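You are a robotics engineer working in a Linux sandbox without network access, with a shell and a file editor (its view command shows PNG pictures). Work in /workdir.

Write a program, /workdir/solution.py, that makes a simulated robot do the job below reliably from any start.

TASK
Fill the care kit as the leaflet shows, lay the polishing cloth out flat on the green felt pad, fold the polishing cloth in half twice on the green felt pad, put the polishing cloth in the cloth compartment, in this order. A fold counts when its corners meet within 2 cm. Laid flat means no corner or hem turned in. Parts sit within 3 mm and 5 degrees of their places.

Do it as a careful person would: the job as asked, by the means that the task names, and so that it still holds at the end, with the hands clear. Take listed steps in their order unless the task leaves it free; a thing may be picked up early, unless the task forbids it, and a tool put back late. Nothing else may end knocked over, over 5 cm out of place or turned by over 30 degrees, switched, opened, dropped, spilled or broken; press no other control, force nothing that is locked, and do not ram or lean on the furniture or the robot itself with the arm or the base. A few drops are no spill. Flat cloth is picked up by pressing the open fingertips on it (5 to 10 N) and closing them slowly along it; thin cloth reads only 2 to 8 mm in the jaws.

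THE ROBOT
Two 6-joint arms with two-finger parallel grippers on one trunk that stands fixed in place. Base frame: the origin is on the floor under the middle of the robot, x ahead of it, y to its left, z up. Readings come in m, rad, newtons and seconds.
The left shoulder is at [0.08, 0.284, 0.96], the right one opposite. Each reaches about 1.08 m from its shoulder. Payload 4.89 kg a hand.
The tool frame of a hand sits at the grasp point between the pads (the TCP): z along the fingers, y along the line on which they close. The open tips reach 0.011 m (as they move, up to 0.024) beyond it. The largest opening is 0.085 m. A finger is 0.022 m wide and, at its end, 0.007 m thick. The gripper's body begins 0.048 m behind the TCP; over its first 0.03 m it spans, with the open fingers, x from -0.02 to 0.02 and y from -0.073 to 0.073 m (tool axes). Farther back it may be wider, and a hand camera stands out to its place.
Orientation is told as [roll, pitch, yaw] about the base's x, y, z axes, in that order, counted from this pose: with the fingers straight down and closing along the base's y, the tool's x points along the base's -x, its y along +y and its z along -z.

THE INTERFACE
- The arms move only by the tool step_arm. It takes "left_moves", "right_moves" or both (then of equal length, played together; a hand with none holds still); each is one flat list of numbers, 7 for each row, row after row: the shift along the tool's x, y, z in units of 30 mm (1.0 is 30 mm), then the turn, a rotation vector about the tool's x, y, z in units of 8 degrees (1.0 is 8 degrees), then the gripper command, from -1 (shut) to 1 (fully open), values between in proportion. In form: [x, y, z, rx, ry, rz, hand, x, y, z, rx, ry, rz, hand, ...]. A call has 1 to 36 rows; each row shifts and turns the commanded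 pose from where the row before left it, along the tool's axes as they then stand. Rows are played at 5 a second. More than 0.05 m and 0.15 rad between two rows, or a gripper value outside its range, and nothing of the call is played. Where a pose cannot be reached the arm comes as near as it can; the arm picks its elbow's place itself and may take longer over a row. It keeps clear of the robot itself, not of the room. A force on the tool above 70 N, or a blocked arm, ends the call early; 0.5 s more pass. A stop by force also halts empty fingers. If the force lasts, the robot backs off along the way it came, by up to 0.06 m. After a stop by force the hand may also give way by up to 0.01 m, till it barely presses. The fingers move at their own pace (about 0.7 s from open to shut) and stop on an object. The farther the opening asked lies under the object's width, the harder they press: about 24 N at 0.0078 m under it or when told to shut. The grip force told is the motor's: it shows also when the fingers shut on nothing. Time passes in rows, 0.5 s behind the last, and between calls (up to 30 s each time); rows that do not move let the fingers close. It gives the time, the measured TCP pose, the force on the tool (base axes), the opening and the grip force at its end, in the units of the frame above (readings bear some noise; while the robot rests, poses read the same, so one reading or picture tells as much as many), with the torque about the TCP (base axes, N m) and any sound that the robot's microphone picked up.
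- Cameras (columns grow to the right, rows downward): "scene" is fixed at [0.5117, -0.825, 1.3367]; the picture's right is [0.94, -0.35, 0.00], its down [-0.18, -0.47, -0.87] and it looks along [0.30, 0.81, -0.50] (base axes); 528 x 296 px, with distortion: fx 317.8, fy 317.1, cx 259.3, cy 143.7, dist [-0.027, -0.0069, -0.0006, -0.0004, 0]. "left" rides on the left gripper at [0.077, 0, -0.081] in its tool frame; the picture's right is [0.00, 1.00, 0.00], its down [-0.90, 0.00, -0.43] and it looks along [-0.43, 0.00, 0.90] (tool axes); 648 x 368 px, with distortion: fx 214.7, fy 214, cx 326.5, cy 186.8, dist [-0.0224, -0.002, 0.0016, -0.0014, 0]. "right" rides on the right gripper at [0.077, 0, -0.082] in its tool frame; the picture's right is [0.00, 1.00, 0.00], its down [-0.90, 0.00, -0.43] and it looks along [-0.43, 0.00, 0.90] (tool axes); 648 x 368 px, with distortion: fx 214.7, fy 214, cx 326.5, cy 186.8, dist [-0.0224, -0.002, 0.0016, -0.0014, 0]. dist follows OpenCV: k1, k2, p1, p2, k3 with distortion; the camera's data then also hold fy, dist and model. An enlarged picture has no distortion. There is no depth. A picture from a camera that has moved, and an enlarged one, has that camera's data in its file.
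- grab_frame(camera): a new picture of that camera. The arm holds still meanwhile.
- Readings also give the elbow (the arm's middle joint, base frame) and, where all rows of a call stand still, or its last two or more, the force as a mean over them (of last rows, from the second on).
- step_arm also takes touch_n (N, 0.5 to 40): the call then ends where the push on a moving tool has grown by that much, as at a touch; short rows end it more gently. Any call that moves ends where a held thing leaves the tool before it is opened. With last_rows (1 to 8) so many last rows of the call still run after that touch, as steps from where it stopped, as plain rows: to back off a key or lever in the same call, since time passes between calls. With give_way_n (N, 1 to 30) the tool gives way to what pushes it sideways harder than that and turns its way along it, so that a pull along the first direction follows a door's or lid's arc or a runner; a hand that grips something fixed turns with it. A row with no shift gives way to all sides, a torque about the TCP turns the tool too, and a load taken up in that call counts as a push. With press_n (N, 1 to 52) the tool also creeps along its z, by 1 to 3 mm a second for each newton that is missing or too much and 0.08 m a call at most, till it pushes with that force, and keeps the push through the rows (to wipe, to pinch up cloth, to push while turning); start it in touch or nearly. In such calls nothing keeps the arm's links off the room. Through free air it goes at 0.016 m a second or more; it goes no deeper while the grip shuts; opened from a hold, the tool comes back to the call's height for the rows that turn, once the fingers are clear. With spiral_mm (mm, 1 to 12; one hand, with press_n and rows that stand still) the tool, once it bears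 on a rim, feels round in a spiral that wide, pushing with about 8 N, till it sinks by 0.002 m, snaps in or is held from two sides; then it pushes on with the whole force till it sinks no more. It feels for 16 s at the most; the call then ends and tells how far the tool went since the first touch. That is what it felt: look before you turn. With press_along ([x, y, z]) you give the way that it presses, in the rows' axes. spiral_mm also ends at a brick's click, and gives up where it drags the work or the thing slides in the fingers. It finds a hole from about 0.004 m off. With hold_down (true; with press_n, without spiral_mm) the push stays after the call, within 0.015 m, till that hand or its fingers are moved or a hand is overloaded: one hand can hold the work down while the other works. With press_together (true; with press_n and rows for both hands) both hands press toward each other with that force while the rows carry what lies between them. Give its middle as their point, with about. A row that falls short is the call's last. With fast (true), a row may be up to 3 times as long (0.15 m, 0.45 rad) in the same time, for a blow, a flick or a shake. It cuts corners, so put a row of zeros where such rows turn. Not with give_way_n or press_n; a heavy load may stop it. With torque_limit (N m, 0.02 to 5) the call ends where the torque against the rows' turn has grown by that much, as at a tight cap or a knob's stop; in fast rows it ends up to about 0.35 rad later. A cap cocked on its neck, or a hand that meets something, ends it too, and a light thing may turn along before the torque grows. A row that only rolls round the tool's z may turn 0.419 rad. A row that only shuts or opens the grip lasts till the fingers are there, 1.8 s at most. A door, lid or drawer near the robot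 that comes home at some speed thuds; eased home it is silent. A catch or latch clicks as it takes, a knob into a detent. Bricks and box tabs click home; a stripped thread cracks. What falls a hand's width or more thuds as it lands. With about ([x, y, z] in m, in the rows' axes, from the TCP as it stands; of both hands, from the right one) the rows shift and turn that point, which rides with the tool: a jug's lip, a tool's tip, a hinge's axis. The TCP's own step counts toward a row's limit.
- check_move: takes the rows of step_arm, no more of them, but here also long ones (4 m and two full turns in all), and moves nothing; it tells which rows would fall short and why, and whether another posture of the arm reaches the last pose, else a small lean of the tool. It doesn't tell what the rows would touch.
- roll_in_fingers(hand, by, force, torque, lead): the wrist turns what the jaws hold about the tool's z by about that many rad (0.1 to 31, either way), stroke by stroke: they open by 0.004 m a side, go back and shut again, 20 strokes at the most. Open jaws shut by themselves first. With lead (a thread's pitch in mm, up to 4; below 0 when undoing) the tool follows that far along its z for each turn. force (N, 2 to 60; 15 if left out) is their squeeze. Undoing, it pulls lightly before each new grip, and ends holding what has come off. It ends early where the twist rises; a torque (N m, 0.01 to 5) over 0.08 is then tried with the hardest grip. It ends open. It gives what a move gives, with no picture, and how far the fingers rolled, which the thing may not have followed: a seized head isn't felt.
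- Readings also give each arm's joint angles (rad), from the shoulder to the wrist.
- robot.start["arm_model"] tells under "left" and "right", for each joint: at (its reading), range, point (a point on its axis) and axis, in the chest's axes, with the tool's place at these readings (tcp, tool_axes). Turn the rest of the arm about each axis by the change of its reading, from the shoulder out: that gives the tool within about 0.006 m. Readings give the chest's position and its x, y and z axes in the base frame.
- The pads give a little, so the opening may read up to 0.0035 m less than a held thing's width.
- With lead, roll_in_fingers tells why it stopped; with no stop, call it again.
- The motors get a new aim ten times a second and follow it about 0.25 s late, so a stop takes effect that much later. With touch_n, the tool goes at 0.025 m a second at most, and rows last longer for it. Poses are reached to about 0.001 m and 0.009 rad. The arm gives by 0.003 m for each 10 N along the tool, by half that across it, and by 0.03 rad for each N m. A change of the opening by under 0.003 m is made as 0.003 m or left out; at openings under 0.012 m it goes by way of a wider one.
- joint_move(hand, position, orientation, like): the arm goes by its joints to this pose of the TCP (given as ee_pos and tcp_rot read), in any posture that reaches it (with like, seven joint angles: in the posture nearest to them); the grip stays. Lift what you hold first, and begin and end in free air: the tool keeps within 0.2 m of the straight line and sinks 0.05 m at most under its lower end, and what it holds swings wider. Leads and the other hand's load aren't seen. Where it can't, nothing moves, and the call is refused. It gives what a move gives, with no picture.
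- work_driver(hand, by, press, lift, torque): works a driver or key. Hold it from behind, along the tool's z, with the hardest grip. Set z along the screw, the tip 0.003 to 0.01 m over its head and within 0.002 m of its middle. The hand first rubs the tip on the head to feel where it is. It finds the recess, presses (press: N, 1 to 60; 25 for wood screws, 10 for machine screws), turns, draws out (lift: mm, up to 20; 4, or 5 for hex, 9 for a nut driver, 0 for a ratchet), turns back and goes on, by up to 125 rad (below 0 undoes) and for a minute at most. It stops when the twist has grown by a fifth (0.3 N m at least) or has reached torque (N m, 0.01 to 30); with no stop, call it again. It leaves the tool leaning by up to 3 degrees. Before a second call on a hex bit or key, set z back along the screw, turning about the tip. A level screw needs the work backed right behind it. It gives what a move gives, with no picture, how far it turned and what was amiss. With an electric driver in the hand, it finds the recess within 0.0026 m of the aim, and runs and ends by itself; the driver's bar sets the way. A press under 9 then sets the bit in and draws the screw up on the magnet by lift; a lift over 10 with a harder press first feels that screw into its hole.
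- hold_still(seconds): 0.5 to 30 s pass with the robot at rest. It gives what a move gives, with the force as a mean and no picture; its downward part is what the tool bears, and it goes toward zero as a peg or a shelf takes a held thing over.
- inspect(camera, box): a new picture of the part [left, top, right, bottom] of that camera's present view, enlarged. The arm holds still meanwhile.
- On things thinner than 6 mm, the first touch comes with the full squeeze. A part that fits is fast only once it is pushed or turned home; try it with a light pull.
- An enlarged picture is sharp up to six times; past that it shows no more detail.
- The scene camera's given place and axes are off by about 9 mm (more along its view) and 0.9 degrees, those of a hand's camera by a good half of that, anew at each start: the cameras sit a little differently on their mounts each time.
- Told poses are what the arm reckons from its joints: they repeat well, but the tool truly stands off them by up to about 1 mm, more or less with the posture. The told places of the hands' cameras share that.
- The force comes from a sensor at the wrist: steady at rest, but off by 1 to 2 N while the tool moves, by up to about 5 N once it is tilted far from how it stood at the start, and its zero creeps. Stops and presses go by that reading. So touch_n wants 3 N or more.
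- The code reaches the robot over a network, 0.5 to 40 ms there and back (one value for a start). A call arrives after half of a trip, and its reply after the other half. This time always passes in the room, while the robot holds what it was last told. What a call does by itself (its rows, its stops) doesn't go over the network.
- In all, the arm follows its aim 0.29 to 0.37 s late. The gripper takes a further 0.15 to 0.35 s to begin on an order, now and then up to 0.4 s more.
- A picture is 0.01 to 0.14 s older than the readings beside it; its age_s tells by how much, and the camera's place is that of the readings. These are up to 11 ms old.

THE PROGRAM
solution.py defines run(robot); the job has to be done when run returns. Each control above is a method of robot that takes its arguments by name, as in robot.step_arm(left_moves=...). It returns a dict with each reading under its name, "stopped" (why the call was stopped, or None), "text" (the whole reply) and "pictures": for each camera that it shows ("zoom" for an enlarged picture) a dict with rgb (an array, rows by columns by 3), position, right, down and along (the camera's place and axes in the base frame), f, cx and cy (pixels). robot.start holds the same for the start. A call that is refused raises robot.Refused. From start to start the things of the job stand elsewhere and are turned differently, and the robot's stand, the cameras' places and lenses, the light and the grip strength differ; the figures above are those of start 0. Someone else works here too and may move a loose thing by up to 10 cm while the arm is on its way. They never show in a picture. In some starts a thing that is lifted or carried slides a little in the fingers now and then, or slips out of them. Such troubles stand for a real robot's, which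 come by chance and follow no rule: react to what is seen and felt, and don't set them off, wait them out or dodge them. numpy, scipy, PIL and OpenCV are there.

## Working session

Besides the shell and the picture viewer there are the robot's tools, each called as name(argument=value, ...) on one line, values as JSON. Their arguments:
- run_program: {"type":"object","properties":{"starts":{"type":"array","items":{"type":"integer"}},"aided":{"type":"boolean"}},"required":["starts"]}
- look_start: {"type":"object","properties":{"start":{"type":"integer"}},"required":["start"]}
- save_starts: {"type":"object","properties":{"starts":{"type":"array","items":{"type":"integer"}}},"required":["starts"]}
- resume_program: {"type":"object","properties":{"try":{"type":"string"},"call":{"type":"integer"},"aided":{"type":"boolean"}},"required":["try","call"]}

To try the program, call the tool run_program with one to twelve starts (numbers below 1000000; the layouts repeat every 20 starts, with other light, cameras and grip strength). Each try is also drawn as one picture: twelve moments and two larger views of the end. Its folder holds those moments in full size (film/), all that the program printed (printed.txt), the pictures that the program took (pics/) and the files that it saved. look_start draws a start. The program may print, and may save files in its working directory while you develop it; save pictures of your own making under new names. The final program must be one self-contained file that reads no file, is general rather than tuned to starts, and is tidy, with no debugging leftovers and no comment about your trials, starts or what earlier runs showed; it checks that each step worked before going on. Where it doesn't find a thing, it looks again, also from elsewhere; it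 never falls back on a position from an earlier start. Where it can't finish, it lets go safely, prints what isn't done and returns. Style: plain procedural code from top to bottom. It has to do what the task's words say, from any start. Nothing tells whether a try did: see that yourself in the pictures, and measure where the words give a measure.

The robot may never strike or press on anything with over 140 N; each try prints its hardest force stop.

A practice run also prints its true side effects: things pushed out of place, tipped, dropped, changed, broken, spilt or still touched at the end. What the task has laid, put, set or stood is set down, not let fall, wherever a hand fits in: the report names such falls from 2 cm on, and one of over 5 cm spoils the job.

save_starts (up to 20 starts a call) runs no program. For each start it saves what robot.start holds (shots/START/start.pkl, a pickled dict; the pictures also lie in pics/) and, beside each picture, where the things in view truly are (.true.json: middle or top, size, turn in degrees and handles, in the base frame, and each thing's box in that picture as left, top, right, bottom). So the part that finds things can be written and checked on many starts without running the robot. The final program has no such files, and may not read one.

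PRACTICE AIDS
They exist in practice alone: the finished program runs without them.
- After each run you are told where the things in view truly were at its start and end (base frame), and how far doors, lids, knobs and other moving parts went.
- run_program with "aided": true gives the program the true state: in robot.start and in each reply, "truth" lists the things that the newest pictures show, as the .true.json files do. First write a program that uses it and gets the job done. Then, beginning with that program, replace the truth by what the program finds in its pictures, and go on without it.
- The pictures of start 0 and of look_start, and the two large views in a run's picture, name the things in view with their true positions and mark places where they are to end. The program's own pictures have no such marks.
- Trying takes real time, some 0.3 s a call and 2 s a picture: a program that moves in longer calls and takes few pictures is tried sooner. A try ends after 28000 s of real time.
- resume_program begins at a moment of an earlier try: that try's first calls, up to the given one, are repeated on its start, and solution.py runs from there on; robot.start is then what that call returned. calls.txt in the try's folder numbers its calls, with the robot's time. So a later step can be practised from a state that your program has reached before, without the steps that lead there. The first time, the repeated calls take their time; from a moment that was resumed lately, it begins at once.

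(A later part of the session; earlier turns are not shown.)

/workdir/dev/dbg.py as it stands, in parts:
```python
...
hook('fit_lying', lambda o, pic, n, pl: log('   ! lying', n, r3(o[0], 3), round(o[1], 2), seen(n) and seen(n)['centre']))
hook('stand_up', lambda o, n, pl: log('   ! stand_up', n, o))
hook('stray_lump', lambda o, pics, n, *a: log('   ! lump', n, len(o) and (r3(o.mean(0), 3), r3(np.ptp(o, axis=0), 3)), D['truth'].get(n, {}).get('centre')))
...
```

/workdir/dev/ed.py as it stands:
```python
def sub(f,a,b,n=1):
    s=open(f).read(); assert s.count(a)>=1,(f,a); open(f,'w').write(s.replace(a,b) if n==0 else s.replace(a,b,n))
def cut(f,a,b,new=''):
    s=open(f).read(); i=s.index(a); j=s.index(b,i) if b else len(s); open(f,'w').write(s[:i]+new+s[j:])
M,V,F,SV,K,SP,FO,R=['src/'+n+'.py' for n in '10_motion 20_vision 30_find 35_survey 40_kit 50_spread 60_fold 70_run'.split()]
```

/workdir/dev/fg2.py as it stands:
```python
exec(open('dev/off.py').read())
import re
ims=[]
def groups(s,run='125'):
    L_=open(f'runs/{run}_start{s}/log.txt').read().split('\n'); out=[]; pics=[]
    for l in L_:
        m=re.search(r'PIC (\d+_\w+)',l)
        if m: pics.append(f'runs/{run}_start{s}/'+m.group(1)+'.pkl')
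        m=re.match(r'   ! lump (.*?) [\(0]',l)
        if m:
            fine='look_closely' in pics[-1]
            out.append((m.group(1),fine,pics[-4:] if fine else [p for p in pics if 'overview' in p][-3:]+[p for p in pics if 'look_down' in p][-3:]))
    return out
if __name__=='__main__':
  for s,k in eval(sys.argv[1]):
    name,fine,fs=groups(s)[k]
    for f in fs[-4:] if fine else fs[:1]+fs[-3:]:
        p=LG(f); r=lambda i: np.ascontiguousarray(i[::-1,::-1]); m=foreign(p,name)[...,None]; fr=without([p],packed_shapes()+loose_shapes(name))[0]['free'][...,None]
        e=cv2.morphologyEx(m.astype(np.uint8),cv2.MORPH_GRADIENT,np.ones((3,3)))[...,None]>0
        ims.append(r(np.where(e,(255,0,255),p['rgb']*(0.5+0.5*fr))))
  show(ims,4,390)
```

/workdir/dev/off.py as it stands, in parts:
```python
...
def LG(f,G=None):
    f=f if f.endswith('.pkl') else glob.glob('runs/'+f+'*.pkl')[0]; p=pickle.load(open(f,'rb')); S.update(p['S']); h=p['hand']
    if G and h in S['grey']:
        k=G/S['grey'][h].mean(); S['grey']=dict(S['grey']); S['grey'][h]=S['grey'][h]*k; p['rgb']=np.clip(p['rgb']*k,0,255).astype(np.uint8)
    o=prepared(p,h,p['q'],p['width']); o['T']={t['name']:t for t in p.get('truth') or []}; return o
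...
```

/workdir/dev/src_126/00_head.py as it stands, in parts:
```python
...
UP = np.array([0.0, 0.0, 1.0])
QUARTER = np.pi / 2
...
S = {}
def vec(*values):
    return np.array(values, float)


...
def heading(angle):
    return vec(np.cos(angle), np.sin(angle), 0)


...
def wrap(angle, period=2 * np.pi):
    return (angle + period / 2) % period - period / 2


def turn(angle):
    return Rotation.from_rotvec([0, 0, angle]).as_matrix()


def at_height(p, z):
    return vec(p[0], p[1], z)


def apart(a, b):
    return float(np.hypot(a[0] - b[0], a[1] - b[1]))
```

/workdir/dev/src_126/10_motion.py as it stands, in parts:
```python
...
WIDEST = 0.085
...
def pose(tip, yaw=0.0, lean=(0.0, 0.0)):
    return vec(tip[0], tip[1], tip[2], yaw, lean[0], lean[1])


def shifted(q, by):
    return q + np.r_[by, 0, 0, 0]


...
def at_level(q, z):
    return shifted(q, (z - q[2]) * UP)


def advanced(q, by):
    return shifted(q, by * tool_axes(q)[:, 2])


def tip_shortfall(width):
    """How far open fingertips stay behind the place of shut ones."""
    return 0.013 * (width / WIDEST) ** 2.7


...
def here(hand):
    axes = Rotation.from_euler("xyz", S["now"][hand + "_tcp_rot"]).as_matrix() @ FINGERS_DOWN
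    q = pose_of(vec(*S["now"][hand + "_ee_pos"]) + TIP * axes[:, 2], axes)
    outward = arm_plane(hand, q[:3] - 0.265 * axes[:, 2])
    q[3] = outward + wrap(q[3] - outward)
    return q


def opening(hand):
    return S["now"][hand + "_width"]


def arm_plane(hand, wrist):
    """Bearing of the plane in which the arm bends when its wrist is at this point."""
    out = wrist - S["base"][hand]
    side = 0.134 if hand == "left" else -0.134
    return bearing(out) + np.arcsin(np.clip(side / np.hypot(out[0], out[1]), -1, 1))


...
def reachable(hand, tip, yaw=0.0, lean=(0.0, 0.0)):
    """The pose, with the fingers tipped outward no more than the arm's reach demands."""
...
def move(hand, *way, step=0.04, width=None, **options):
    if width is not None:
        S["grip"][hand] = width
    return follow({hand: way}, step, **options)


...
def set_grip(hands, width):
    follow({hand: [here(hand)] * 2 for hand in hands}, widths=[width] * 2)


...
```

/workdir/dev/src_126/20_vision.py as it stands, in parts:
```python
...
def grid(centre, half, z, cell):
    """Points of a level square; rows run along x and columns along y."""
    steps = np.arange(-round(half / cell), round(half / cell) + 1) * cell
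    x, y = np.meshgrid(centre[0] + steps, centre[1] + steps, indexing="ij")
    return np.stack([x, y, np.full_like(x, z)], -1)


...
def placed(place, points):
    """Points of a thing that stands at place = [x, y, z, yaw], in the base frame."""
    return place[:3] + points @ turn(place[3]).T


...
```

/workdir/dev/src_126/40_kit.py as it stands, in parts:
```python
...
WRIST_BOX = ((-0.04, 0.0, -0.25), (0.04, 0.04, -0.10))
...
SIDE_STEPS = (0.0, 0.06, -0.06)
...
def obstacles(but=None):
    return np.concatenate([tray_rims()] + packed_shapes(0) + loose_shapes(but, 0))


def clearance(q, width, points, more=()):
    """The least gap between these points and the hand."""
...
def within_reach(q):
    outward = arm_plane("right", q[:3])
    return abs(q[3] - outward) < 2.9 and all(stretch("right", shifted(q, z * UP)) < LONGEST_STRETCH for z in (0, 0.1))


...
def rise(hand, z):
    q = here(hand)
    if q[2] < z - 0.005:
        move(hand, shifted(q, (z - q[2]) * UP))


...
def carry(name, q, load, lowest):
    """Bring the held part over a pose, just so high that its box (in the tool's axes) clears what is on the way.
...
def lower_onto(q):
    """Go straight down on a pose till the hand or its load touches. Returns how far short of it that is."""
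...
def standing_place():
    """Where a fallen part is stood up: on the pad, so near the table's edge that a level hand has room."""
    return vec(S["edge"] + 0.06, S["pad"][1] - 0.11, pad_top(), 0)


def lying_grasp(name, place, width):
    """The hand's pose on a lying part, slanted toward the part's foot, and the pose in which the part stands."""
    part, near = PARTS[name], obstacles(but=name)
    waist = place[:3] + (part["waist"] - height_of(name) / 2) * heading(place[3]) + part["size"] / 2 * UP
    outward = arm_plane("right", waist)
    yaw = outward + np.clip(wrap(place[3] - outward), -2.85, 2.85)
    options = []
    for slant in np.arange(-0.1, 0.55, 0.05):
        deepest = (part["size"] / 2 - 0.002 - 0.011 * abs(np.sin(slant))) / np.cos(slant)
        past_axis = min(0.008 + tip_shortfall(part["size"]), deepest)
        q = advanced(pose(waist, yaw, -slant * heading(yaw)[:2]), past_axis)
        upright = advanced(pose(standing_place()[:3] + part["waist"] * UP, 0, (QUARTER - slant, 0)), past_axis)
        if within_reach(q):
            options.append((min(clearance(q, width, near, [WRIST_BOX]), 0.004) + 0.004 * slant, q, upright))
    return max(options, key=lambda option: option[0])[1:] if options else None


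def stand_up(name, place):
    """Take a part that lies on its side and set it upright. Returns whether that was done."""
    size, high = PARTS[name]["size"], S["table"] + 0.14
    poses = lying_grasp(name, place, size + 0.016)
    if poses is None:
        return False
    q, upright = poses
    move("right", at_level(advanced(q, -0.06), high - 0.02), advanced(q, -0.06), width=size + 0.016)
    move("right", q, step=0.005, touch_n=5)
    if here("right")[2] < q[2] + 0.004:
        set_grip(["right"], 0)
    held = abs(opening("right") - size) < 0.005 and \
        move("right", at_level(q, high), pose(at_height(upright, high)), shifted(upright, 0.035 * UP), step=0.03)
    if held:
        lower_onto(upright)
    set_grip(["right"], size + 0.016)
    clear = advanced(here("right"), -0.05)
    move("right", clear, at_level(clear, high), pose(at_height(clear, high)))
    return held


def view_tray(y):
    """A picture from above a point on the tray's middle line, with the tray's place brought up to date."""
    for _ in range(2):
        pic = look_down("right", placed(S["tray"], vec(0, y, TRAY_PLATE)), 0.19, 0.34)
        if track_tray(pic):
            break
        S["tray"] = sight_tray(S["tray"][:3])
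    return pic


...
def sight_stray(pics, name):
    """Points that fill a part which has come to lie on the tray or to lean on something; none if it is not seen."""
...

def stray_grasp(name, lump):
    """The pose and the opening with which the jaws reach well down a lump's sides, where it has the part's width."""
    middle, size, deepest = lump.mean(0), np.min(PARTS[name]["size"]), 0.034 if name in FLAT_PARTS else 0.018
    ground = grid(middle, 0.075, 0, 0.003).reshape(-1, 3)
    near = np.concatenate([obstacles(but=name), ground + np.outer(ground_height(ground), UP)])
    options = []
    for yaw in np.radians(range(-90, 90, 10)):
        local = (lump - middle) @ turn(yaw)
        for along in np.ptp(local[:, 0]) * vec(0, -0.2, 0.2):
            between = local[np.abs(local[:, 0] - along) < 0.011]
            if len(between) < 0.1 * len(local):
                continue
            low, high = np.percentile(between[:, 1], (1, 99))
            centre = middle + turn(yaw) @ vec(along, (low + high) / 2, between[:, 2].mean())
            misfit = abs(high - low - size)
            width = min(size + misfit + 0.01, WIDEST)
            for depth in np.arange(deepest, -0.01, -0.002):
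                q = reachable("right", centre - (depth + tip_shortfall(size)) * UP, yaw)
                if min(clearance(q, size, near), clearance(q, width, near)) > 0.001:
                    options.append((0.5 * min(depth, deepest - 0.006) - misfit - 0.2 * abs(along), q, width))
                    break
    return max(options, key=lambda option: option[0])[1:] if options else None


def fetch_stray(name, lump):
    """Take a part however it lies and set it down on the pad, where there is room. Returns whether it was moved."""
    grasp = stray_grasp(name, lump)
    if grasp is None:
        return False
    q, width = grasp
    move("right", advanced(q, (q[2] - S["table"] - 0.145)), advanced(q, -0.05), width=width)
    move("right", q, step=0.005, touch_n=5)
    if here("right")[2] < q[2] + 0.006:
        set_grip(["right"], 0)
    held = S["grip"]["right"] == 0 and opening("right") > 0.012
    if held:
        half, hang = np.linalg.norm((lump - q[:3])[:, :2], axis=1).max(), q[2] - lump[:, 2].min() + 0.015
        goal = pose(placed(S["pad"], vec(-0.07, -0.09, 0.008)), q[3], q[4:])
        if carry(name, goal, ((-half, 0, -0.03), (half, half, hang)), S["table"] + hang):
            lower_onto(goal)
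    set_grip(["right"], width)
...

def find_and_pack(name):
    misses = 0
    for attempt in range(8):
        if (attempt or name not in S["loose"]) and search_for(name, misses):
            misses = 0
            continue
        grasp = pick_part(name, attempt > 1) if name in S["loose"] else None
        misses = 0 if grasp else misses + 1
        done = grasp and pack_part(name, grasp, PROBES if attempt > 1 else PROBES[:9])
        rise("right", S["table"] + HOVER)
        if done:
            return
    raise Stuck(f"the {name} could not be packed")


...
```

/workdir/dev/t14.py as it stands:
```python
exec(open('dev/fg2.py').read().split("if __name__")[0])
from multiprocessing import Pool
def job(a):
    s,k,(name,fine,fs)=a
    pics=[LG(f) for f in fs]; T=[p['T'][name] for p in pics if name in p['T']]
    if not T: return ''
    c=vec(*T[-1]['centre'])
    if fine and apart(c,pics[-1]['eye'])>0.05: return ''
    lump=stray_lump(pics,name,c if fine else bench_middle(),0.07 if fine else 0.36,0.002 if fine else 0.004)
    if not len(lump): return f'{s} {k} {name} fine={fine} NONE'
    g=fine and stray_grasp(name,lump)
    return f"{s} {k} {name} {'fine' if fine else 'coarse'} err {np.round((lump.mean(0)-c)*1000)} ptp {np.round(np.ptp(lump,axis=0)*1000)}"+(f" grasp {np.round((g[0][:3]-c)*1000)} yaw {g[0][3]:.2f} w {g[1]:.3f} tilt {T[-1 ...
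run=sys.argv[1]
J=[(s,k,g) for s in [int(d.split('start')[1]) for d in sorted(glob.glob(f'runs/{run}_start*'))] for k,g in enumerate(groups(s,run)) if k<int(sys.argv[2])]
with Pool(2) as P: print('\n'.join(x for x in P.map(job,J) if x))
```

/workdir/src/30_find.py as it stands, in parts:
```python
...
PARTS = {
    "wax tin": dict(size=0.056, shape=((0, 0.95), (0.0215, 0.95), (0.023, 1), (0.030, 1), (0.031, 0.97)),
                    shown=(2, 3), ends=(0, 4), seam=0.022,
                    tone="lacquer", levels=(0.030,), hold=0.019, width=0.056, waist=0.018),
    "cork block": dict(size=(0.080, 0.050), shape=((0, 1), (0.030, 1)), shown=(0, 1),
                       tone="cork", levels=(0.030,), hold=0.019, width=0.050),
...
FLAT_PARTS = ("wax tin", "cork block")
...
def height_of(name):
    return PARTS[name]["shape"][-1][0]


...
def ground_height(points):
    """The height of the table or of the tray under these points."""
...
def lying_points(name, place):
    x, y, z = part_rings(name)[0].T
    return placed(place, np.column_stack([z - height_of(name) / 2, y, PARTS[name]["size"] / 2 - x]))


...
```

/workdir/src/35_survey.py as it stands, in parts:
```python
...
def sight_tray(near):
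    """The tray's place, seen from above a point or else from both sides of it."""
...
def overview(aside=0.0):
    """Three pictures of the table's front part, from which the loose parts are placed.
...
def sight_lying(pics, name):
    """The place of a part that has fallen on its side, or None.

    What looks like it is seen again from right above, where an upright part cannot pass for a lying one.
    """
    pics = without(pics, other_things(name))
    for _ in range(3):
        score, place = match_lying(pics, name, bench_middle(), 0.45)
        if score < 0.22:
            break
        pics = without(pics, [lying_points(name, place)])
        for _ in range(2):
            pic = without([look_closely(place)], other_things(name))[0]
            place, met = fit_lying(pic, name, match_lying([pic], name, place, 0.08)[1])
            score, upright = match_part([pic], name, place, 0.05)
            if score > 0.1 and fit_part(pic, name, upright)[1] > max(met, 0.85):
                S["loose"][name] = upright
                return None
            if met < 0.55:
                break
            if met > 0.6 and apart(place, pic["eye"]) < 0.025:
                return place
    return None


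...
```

```bash
cd /workdir && cat > /tmp/e2.py <<'E'
exec(open('dev/ed.py').read())
sub(SV,'''if met > 0.6 and apart(place, pic["eye"]) < 0.025:''','''if met > (0.73 if name in FLAT_PARTS else 0.6) and apart(place, pic["eye"]) < 0.025:''')
cut(K,'def lying_grasp(','def view_tray(','''def lying_grasp(name, place, width):
    """The hand's pose on a lying part, slanted toward the part's foot, and the pose in which the part stands.

    None where the fingers have no room beside the part.
    """
    part, near = PARTS[name], obstacles(but=name)
    waist = place[:3] + (part["waist"] - height_of(name) / 2) * heading(place[3]) + part["size"] / 2 * UP
    outward = arm_plane("right", waist)
    yaw = outward + np.clip(wrap(place[3] - outward), -2.85, 2.85)
    options = []
    for slant in np.arange(-0.1, 0.55, 0.05):
        clear_lying = (part["size"] / 2 - 0.002 - 0.011 * abs(np.sin(slant))) / np.cos(slant)
        clear_standing = (part["waist"] - 0.004 - 0.011 * np.cos(slant)) / max(np.sin(slant), 0.01)
        past_axis = min(0.016, clear_lying, clear_standing) + tip_shortfall(part["size"])
        q = advanced(pose(waist, yaw, -slant * heading(yaw)[:2]), past_axis)
        upright = advanced(pose(standing_place()[:3] + part["waist"] * UP, 0, (QUARTER - slant, 0)), past_axis)
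        room = clearance(q, width, near, [WRIST_BOX])
        if within_reach(q) and room > -0.002:
            options.append((min(room, 0.004) + 0.004 * slant + 0.3 * min(past_axis, 0.012), q, upright))
    return max(options, key=lambda option: option[0])[1:] if options else None


def stand_up(name, place):
    """Take a part that lies on its side and set it upright. Returns whether that was done."""
    size, high = PARTS[name]["size"], S["table"] + 0.14
    poses = lying_grasp(name, place, size + 0.016)
    if poses is None:
        return False
    q, upright = poses
    move("right", at_level(advanced(q, -0.06), high - 0.02), advanced(q, -0.06), width=size + 0.016)
    move("right", q, step=0.005, touch_n=5)
    if here("right")[2] < q[2] + 0.004:
        set_grip(["right"], 0)
    half = 0.6 * height_of(name)
    load = ((-half, 0, -0.04), (half, size / 2, size / 2))
    held = abs(opening("right") - size) < 0.005 and carry(name, pose(upright[:3]), load, S["table"] + size / 2) and \\
        move("right", shifted(upright, 0.025 * UP), step=0.03)
    if held:
        lower_onto(upright)
    set_grip(["right"], size + 0.016)
    clear = advanced(here("right"), -0.05)
    move("right", clear, at_level(clear, high), pose(at_height(clear, high)))
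    return held


''')
cut(K,'def stray_grasp(','def find_and_pack(','''def stray_grasp(name, lump):
    """The pose and the opening with which the jaws reach well down a lump's sides, where it is as wide as the part.

    Grasps that lie askew to the lump, or like one that has failed, are worth less.
    """
    middle, deepest = lump.mean(0), 0.034 if name in FLAT_PARTS else 0.018
    sizes = [size for size in np.append(PARTS[name]["size"], height_of(name)) if size < 0.07]
    ground = grid(middle, 0.075, 0, 0.003).reshape(-1, 3)
    near = np.concatenate([obstacles(but=name), ground + np.outer(ground_height(ground), UP)])
    options = []
    for yaw in np.radians(range(-90, 90, 10)):
        local = (lump - middle) @ turn(yaw)
        askew = abs(np.corrcoef(local[:, 0], local[:, 1])[0, 1])
        for along in np.ptp(local[:, 0]) * vec(0, -0.2, 0.2):
            between = local[np.abs(local[:, 0] - along) < 0.011]
            if len(between) < 0.1 * len(local):
                continue
            low, high = np.percentile(between[:, 1], (1, 99))
            centre = middle + turn(yaw) @ vec(along, (low + high) / 2, between[:, 2].mean())
            size = min(sizes, key=lambda size: abs(high - low - size))
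            misfit = abs(high - low - size)
            failed = sum(apart(q, centre) < 0.008 and abs(wrap(q[3] - yaw, np.pi)) < 0.4 for q in S["failed"])
            worth = -misfit - 0.2 * abs(along) - 0.02 * askew - 0.008 * failed - 0.003 * (size != np.min(PARTS[name]["size"]))
            for spare in (0.02, 0.008):
                width = min(size + misfit + spare, WIDEST)
                for depth in np.arange(deepest, -0.01, -0.002):
                    q = reachable("right", centre - (depth + tip_shortfall(size)) * UP, yaw)
                    if min(clearance(q, size, near), clearance(q, width, near)) > 0.001:
                        grip = 0.5 * min(depth, deepest - 0.006) + min(depth, 0)
                        options.append((worth + grip + 0.15 * spare, q, width))
                        break
    return max(options, key=lambda option: option[0])[1:] if options else None


def fetch_stray(name, lump):
    """Take a part however it lies and set it down on the pad, where there is room. Returns whether it was moved."""
    grasp = stray_grasp(name, lump) if len(lump) else None
    if grasp is None:
        return False
    q, width = grasp
    move("right", advanced(q, (q[2] - S["table"] - 0.145)), advanced(q, -0.05), width=width)
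    move("right", q, step=0.005, touch_n=5)
    if here("right")[2] < q[2] + 0.006:
        set_grip(["right"], 0)
    held = S["grip"]["right"] == 0 and opening("right") > 0.012
    if held:
        half, hang = np.linalg.norm((lump - q[:3])[:, :2], axis=1).max(), q[2] - lump[:, 2].min() + 0.015
        goal = pose(placed(S["pad"], vec(-0.11, -0.12, 0.008)), q[3], q[4:])
        if carry(name, goal, ((-half, 0, -0.03), (half, half, hang)), S["table"] + hang):
            lower_onto(goal)
    else:
        S["failed"].append(q)
    set_grip(["right"], width)
    rise("right", S["table"] + 0.145)
    return held


def search_for(name, misses):
    """Look over the bench anew for a part that may have been moved or may have fallen, and get it upright.

    Returns whether the part was only moved into the open, so that it has to be looked for once more.
    """
    S["tray"] = sight_tray(S["tray"][:3])
    pics = overview(SIDE_STEPS[misses % 3])
    fallen = sight_lying(pics, name) if "waist" in PARTS[name] else None
    if fallen is None:
        return (name not in S["loose"] or misses > 1) and fetch_stray(name, sight_stray(pics, name))
    S["loose"].pop(name, None)
    poses = lying_grasp(name, fallen)
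    if poses is None or misses > 1:
        return fetch_stray(name, lying_points(name, fallen))
    if stand_up(name, *poses):
        S["loose"][name] = standing_place()
    return False


''')
sub(K,'def lying_grasp(name, place, width):','def lying_grasp(name, place):')
sub(K,'room = clearance(q, width, near, [WRIST_BOX])','room = clearance(q, part["size"] + 0.016, near, [WRIST_BOX])')
sub(K,'''def stand_up(name, place):''','''def stand_up(name, q, upright):''')
sub(K,'''    poses = lying_grasp(name, place, size + 0.016)
    if poses is None:
        return False
    q, upright = poses
''','')
sub(K,'''def find_and_pack(name):
    misses = 0
''','''def find_and_pack(name):
    misses, S["failed"] = 0, []
''')
E
python3 /tmp/e2.py; sed -i "s/hook('stand_up', lambda o, n, pl:/hook('stand_up', lambda o, n, *a:/" dev/dbg.py; sed -i "s/^    pics=\[LG(f) for f in fs\];/    pics=[LG(f) for f in fs]; S['failed']=[];/" dev/t14.py; time python3 dev/t14.py 126 6 | grep fine | cut -c1-170
```

```text
419 1 wax tin fine err [-3. -3. 12.] ptp [54. 56. 64.] grasp [ -2.  -3. -19.] yaw 1.40 w 0.078 tilt 0
419 2 wax brush fine=False NONE
420 1 wax tin fine err [ 1. -0. -1.] ptp [46. 56. 60.] grasp [  1.  -1. -30.] yaw 0.35 w 0.079 tilt 88
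420 3 wax tin fine err [2. 1. 1.] ptp [48. 58. 74.] grasp [  2.   2. -34.] yaw -0.17 w 0.076 tilt 88
421 1 red wax stick fine err [-2. -1. -2.] ptp [16. 18. 60.] grasp [ -2.  -1. -20.] yaw 0.00 w 0.038 tilt 0
421 3 red wax stick fine err [-1. -1. -1.] ptp [18. 18. 64.] grasp [ -2.  -1. -20.] yaw 0.87 w 0.038 tilt 0
421 5 red wax stick fine err [-1. -1. -2.] ptp [18. 18. 64.] grasp [ -1.  -1. -20.] yaw 0.87 w 0.038 tilt 0
422 1 cork block fine err [ 1.  1. -4.] ptp [90. 58. 72.] grasp [  1.   0. -28.] yaw 0.00 w 0.072 tilt 0
422 3 black wax stick fine err [1. 0. 8.] ptp [14. 58. 36.] grasp [1. 0. 6.] yaw -1.57 w 0.042 tilt 90
422 5 black wax stick fine err [-0. -1.  5.] ptp [20. 58. 30.] grasp [ 1. -1.  6.] yaw -1.57 w 0.038 tilt 90
423 1 oil bottle fine err [11.  1. -4.] ptp [96. 30. 54.] grasp [ 11.   1. -17.] yaw 0.00 w 0.062 tilt 89
423 3 oil bottle fine err [ 8.  1. -3.] ptp [96. 32. 52.] grasp [ 28.   0. -21.] yaw 0.00 w 0.064 tilt 90
423 5 oil bottle fine err [ 9.  1. -3.] ptp [96. 32. 52.] grasp [ 28.  -1. -21.] yaw 0.00 w 0.062 tilt 90
424 1 wax tin fine err [ 1.  0. 11.] ptp [58. 58. 48.] grasp [  1.   0. -11.] yaw -1.05 w 0.076 tilt 21
424 3 black wax stick fine err [ 1. -3.  5.] ptp [22. 60. 40.] grasp [ 1. -1. -0.] yaw 0.17 w 0.084 tilt 90
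425 1 cork block fine err [-2.  1. -1.] ptp [84. 60. 68.] grasp [-2.  0. -2.] yaw 0.00 w 0.076 tilt 22
426 1 wax tin fine err [ 1. -0.  1.] ptp [54. 36. 62.] grasp [  2.  -0. -30.] yaw -1.57 w 0.080 tilt 88
427 1 yellow wax stick fine err [ 0. -1.  1.] ptp [60. 18. 24.] grasp [12. -1. -6.] yaw 0.00 w 0.026 tilt 90
427 3 yellow wax stick fine err [-3. -2.  0.] ptp [60. 18. 22.] grasp [ 9. -3. -7.] yaw 0.00 w 0.038 tilt 90
428 1 cork block fine err [ 3. -1. -1.] ptp [84. 66. 86.] grasp [ 21.   2. -13.] yaw 0.17 w 0.076 tilt 27
428 3 wax brush fine err [-6. -9.  9.] ptp [46. 52. 72.] grasp [-4. -9. -9.] yaw -1.57 w 0.064 tilt 49
428 5 yellow wax stick fine err [-2. -0. -5.] ptp [36. 18. 54.] grasp [ -2.   1. -23.] yaw 0.00 w 0.038 tilt 32
429 1 cork block fine err [-2.  1. -8.] ptp [90. 60. 80.] grasp [ 17.   2. -30.] yaw 0.17 w 0.073 tilt 0
429 3 wax brush fine err [ 1. -5. -1.] ptp [46. 48. 50.] grasp [  0.  -4. -21.] yaw 0.70 w 0.066 tilt 90
429 5 wax brush fine err [ 1. -6. -1.] ptp [46. 48. 50.] grasp [  0.  -5. -21.] yaw 0.70 w 0.066 tilt 90
430 1 cork block fine err [ 2.  2. -6.] ptp [88. 56. 82.] grasp [  2.   2. -29.] yaw 0.00 w 0.072 tilt 0
430 2 wax brush fine=False NONE
430 3 wax brush fine=False NONE
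430 4 wax brush fine=False NONE
430 5 wax brush fine=False NONE
real	1m37.655s
user	2m59.128s
sys	0m5.935s
```

```bash
cd /workdir && cat > /tmp/t.py <<'E'
exec(open('dev/off.py').read())
p=LG(glob.glob('runs/126_start429/037*.pkl')[0]); S['failed']=[]
name='wax brush'; pl=vec(0.734,-0.474,0.739,4.598); S['loose'].pop(name,None)
print(lying_grasp(name,pl)); print(stray_grasp(name,lying_points(name,pl)))
for f,name,pl in (('419/046','wax brush',vec(0.702,-0.344,0.739,3.059)),('427/017','wax tin',vec(0.729,-0.177,0.739,3.08)),('420/017','wax tin',vec(0.764,-0.06,0.74,3.55)),('421/042','red wax stick',vec(0.7,0,0.742,1.0)),('421/042','oil bottle',vec(0.7,0,0.742,1.0))):
    p=LG(glob.glob(f'runs/126_start{f}*.pkl')[0]); S['failed']=[]; S['loose'].pop(name,None)
    print(f,name,lying_grasp(name,pl),stray_grasp(name,lying_points(name,pl)))
E
python3 /tmp/t.py; cat src/50_spread.py
```

```text
(array([ 0.7348, -0.4671,  0.7428, -1.6852,  0.0057,  0.0497]), array([ 0.6713, -0.0455,  0.7646,  0.    ,  1.5208,  0.    ]))
(array([ 0.7341, -0.4741,  0.7379, -0.1745,  0.    ,  0.    ]), np.float64(0.08108729981683437))
419/046 wax brush (array([ 0.7165, -0.3428,  0.745 , -2.9412,  0.49  ,  0.0995]), array([0.7181, 0.0549, 0.7569, 0.    , 1.0708, 0.    ])) (array([ 0.6994, -0.3443,  0.7408,  0.    ,  0.    ,  0.    ]), np.float64(0.06404381838416047))
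427/017 wax tin (array([ 0.7328, -0.1777,  0.7553,  3.0098,  0.4957, -0.0657]), array([0.6649, 0.0556, 0.7541, 0.    , 1.0708, 0.    ])) (array([ 0.7261, -0.1764,  0.7368,  0.    ,  0.    ,  0.    ]), np.float64(0.07638693443037159))
420/017 wax tin (array([ 0.767 , -0.0574,  0.7563, -2.5478,  0.4144,  0.2797]), array([0.7173, 0.1043, 0.7544, 0.    , 1.0708, 0.    ])) (array([ 0.7615, -0.0616,  0.7378,  0.3491,  0.    ,  0.    ]), np.float64(0.07640224200626061))
421/042 red wax stick (array([ 0.6994, -0.0009,  0.7491,  1.    , -0.2702, -0.4207]), array([0.7053, 0.1043, 0.7721, 0.    , 1.0708, 0.    ])) (array([0.7017, 0.0027, 0.7408, 1.0472, 0.    , 0.    ]), np.float64(0.03848371598714029))
421/042 oil bottle (array([ 0.6912, -0.0137,  0.7483,  1.    , -0.2702, -0.4207]), array([0.7141, 0.1043, 0.7713, 0.    , 1.0708, 0.    ])) (array([0.7025, 0.0036, 0.7399, 1.0472, 0.    , 0.    ]), np.float64(0.054392926690250754))
# ---------------------------------------------------------------- laying the cloth out

SIDE = 0.294
CELL = 0.001
SNAG_FORCE = 6


def pad_top():
    return S["table"] + PAD_SIZE[2]


def cloth_points(pic, centre, half, z, in_tray=False, past_edge=-0.002):
    """The cloth as points a millimetre apart at the height z; none if it is not there."""
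    pics = without([pic], packed_shapes() + ([] if in_tray else [tray_points(0.004)]))
    plan = plan_view(pics, "cloth on pine" if in_tray else "cloth", centre, half, [z], CELL)
    cells = grid(centre, half, z, CELL)
    labels, _ = ndimage.label(ndimage.binary_closing((plan > 0.5) & (cells[..., 0] > S["edge"] - past_edge)))
    sizes = np.bincount(labels.ravel())
    sizes[0] = 0
    return cells[(sizes > max(0.4 * sizes.max(), 0.003 / CELL ** 2))[labels]]


def area(points):
    return len(points) * CELL ** 2


def farthest(points, way):
    return points[(points @ way).argmax()]


def leftward(way):
    return np.cross(UP, way)


def corners_of(points):
    """The cloth's corners, anticlockwise from the far left one, and the width of the bluntest."""
    skew = wrap(np.radians(cv2.minAreaRect(points[:, :2].astype(np.float32) * 1000)[2]), QUARTER)
    corners, blunt = [], 0.0
    for k in range(4):
        way = heading(skew + (k + 0.5) * QUARTER)
        corners.append(farthest(points, way))
        blunt = max(blunt, np.ptp(points[(points - corners[-1]) @ way > -0.005] @ leftward(way)))
    return np.array(corners), blunt


def sight_cloth():
    """The cloth, wherever it lies on the bench."""
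    for x, y in ((-0.05, 0.28), (-0.05, 0.0), (0.0, 0.5)):
        move("left", view_pose("left", S["pad"], x, y, 0.27), step=0.048, width=0)
        points = cloth_points(look("left"), here("left")[:3], 0.5, S["table"] + 0.01)
        if len(points):
            return points
    raise Stuck("the cloth was not found")


def holds_cloth(hand):
    return 0.0007 < opening(hand) < 0.009


def clamped(hands, thickest):
    """Whether the jaws have shut on cloth no thicker than this. Where a stiff fold blocks them, they shut anew."""
    for _ in range(3):
        blocked = [hand for hand in hands if opening(hand) >= thickest]
        if blocked:
            set_grip(blocked, max(opening(hand) for hand in blocked) + 0.006)
            set_grip(blocked, 0)
    return all(0.0007 < opening(hand) < thickest for hand in hands)


def grasp_tip(heap):
    """Take the raised corner of the heap by its faces, with the left hand."""
    outward, pitch = heading(np.radians(-139)), np.radians(38)
    near = farthest(heap, outward) - 0.04 * outward
    close = cloth_points(look_down("left", near, 0.14, 0.2), near, 0.12, S["table"] + 0.009)
    if not len(close):
        return False
    tip = farthest(close, outward)
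    yaw = bearing(heap.mean(0) - tip) + 0.1
    spot = at_height(tip, S["table"] + 0.011 * np.sin(pitch) + 0.002) + 0.011 * heading(yaw)
    q = pose(spot, yaw, pitch * heading(yaw)[:2])
    back = shifted(q, -0.04 * heading(yaw) + 0.005 * UP)
    move("left", shifted(back, 0.06 * UP), back, width=0.028)
    move("left", q, step=0.01)
    set_grip(["left"], 0)
    return clamped(["left"], 0.009)


def corner_pose(spot, yaw, slant):
    """The left hand's pose with a corner in it; the slant lets the cloth's diagonal hang straight."""
    return reachable("left", spot, yaw, -slant * heading(yaw)[:2])


def hang_before_edge(y, yaw):
    """Lift the held cloth clear and let it down before the table's edge."""
    x, low, high, start = S["edge"], S["table"] + 0.025, S["table"] + 0.38, here("left")
    lifted = 0.9 * at_height(start, S["table"] + 0.13) + 0.1 * vec(x, y, high)
    move("left", reachable("left", lifted, start[3], start[4:] / 2),
         pose(vec(x + 0.1, (start[1] + y) / 2, high), (start[3] + yaw) / 2),
         corner_pose(vec(x - 0.12, y, high), yaw, 0.8), corner_pose(vec(x - 0.12, y, low + 0.125), yaw, 0.8), step=0.035)
    move("left", corner_pose(vec(x - 0.035, y, low), yaw, 0.8), step=0.02)


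def drag(way):
    """Draw the held cloth along a way. Where it catches on the table's edge, lift it free and go on."""
    for slope in (0.7, 1.0, 1.3, 1.5):
        move("left", *way, step=0.005, touch_n=SNAG_FORCE)
        q = here("left")
        if not touched() or apart(q, way[-1]) < 0.012:
            break
        span = max(q[0] - S["edge"], 0.03)
        freeing = [shifted(q, vec(span * np.cos(a) - span, 0, span * np.sin(a))) for a in (0.5 * slope, slope)]
        move("left", shifted(q, vec(-0.012, 0, 0.005)), *freeing, step=0.02)
        move("left", shifted(freeing[1], 0.02 * vec(np.cos(slope), 0, np.sin(slope))), step=0.005, touch_n=SNAG_FORCE)
        move("left", freeing[0], shifted(q, vec(-0.012, 0, 0)), step=0.02)
        way = [p for p in way if apart(p, way[-1]) < apart(q, way[-1])]
    return holds_cloth("left") and apart(here("left"), way[-1]) < 0.012


def drawn_cloth():
    """The cloth that the left hand draws along, as points about that hand."""
    return cloth_points(look("right"), S["pad"][:3] + (0, 0.08, 0), 0.36, pad_top()) - here("left")[:3]


def draw_onto_pad(yaw):
    """Draw the held cloth over the table's edge, which opens it, and swing it round square onto the pad."""
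    arc = [placed(S["pad"], vec(0.118, -0.118, PAD_SIZE[2] + 0.012))]
    for k in range(8):
        arc.insert(0, at_height(arc[0] - 0.036 * heading((k - 7.5) * np.pi / 32 - 0.87), S["table"] + 0.02))
    hang_before_edge(arc[0][1], yaw)
    straight = [corner_pose(vec(S["edge"] + 0.12, *arc[0][1:]), yaw, 0.8), corner_pose(arc[0], yaw, 0.5)]
    if not drag(straight):
        return False
    wings = drawn_cloth()[:, 1]
    if min(-wings.min(initial=0), wings.max(initial=0)) < 0.155:
        return False
    swing = [corner_pose(arc[k], yaw - k * np.pi / 32, 0.5 - 0.05 * k) for k in range(1, 9)]
    return drag(swing) and area(drawn_cloth()) > 0.6 * SIDE ** 2


def let_go(hands, width=0.03):
    set_grip(hands, width)
    follow({hand: [shifted(here(hand), 0.08 * UP - 0.015 * tool_axes(here(hand))[:, 2])] for hand in hands}, 0.03)


def lay_corner_down():
    """Set the held corner down and stroke it flat. False if it clung to the fingers, which then hold it again."""
    S["one layer"] = min(opening("left"), 0.0015)
    q, ahead = here("left"), heading(-QUARTER / 2)
    low = shifted(q, 0.008 * ahead + (pad_top() + 0.008 - q[2]) * UP)
    way = [low, shifted(low, 0.016 * ahead + 0.005 * UP), shifted(low, 0.03 * ahead + 0.006 * UP),
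           shifted(low, 0.02 * ahead + 0.08 * UP)]
    follow({"left": [reachable("left", p[:3], p[3], p[4:]) for p in way]}, 0.008, widths=[0, 0.032, 0.032, 0.032])
    set_grip(["left"], 0)
    if holds_cloth("left"):
        return False
    stroke(q[:3] - 0.014 * ahead, 0.015 * ahead)
    return True


def stroke(spot, shift):
    """Press the shut fingertips on the cloth and slide it along with them."""
    hand = "left" if spot[1] > S["pad"][1] or spot[0] > S["pad"][0] else "right"
    if hand == "right":
        move("left", pose(vec(S["edge"] + 0.1, S["pad"][1] + 0.2, S["table"] + 0.28)), step=0.048)
    q = reachable(hand, at_height(spot, pad_top()) + shift + 0.02 * UP)
    q = shifted(q, -shift - 0.02 * UP)
    move(hand, reachable(hand, q[:3] + 0.1 * UP), shifted(q, 0.015 * UP), width=0)
    move(hand, shifted(q, -0.008 * UP), step=0.004, touch_n=3)
    q = shifted(here(hand), -0.0015 * UP)
    move(hand, q, shifted(q, shift), step=0.006)
    move(hand, shifted(q, shift + 0.01 * UP), reachable(hand, q[:3] + shift + 0.1 * UP))
    if hand == "right":
        watch_pad()


def squared(corners):
    """Where the corners of the smooth cloth belong. A diagonal that is taut already stays as it lies."""
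    half = SIDE / np.sqrt(2)
    taut = [k for k in range(4) if apart(corners[k], corners[k - 2]) > 2 * half - 0.008] or list(range(4))
    middle = corners[taut].mean(0)
    out = unit(sum(turn(-k * QUARTER) @ (corners[k] - middle) for k in taut))
    return np.array([middle + half * turn(k * QUARTER) @ out for k in range(4)])


def on_pad(points, margin):
    return np.abs((points - S["pad"][:3]) @ turn(S["pad"][3]))[:, :2].max() < PAD_SIZE[0] / 2 + margin


def smoothed_corners():
    """Stroke the pleats out of the cloth. Returns its corners if it then lies flat on the pad, else None."""
    for strokes_left in (3, 2, 1, 0):
        points = cloth_points(look_down("left", S["pad"][:3], 0.3, 0.5), S["pad"][:3], 0.26, pad_top() + 0.001)
        if area(points) < 0.75 * SIDE ** 2:
            return None
        corners, blunt = corners_of(points)
        lacks = squared(corners) - corners
        slack = np.linalg.norm(lacks, axis=1)
        if slack.max() < (0.006 if strokes_left > 1 else 0.01):
            return corners if blunt < 0.022 and area(points) > 0.93 * SIDE ** 2 and on_pad(corners, 0.015) else None
        for k in np.flatnonzero(slack > 0.005) if strokes_left else ():
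            stroke(corners[k] + 0.03 * unit(points.mean(0) - corners[k]), lacks[k] + 0.002 * unit(lacks[k]))
    return None


def watch_pad():
    """Put the right hand where its camera sees the pad and the left arm has room."""
    move("right", pose(vec(S["edge"] + 0.02, S["pad"][1] - 0.22, S["table"] + 0.28), 0, (0, 0.35)), step=0.048, width=0)


def spread_cloth():
    """Lay the heap out flat on the pad. Returns the cloth's corners."""
    watch_pad()
    for _ in range(4):
        if grasp_tip(sight_cloth()):
            break
        let_go(["left"])
    else:
        raise Stuck("no corner of the cloth could be taken")
    for attempt in range(6):
        if draw_onto_pad(QUARTER if attempt % 2 else 0.2 - QUARTER) and lay_corner_down():
            break
    else:
        raise Stuck("the cloth did not open")
    corners = smoothed_corners()
    if corners is None:
        raise Stuck("the cloth does not lie flat")
    return corners
```

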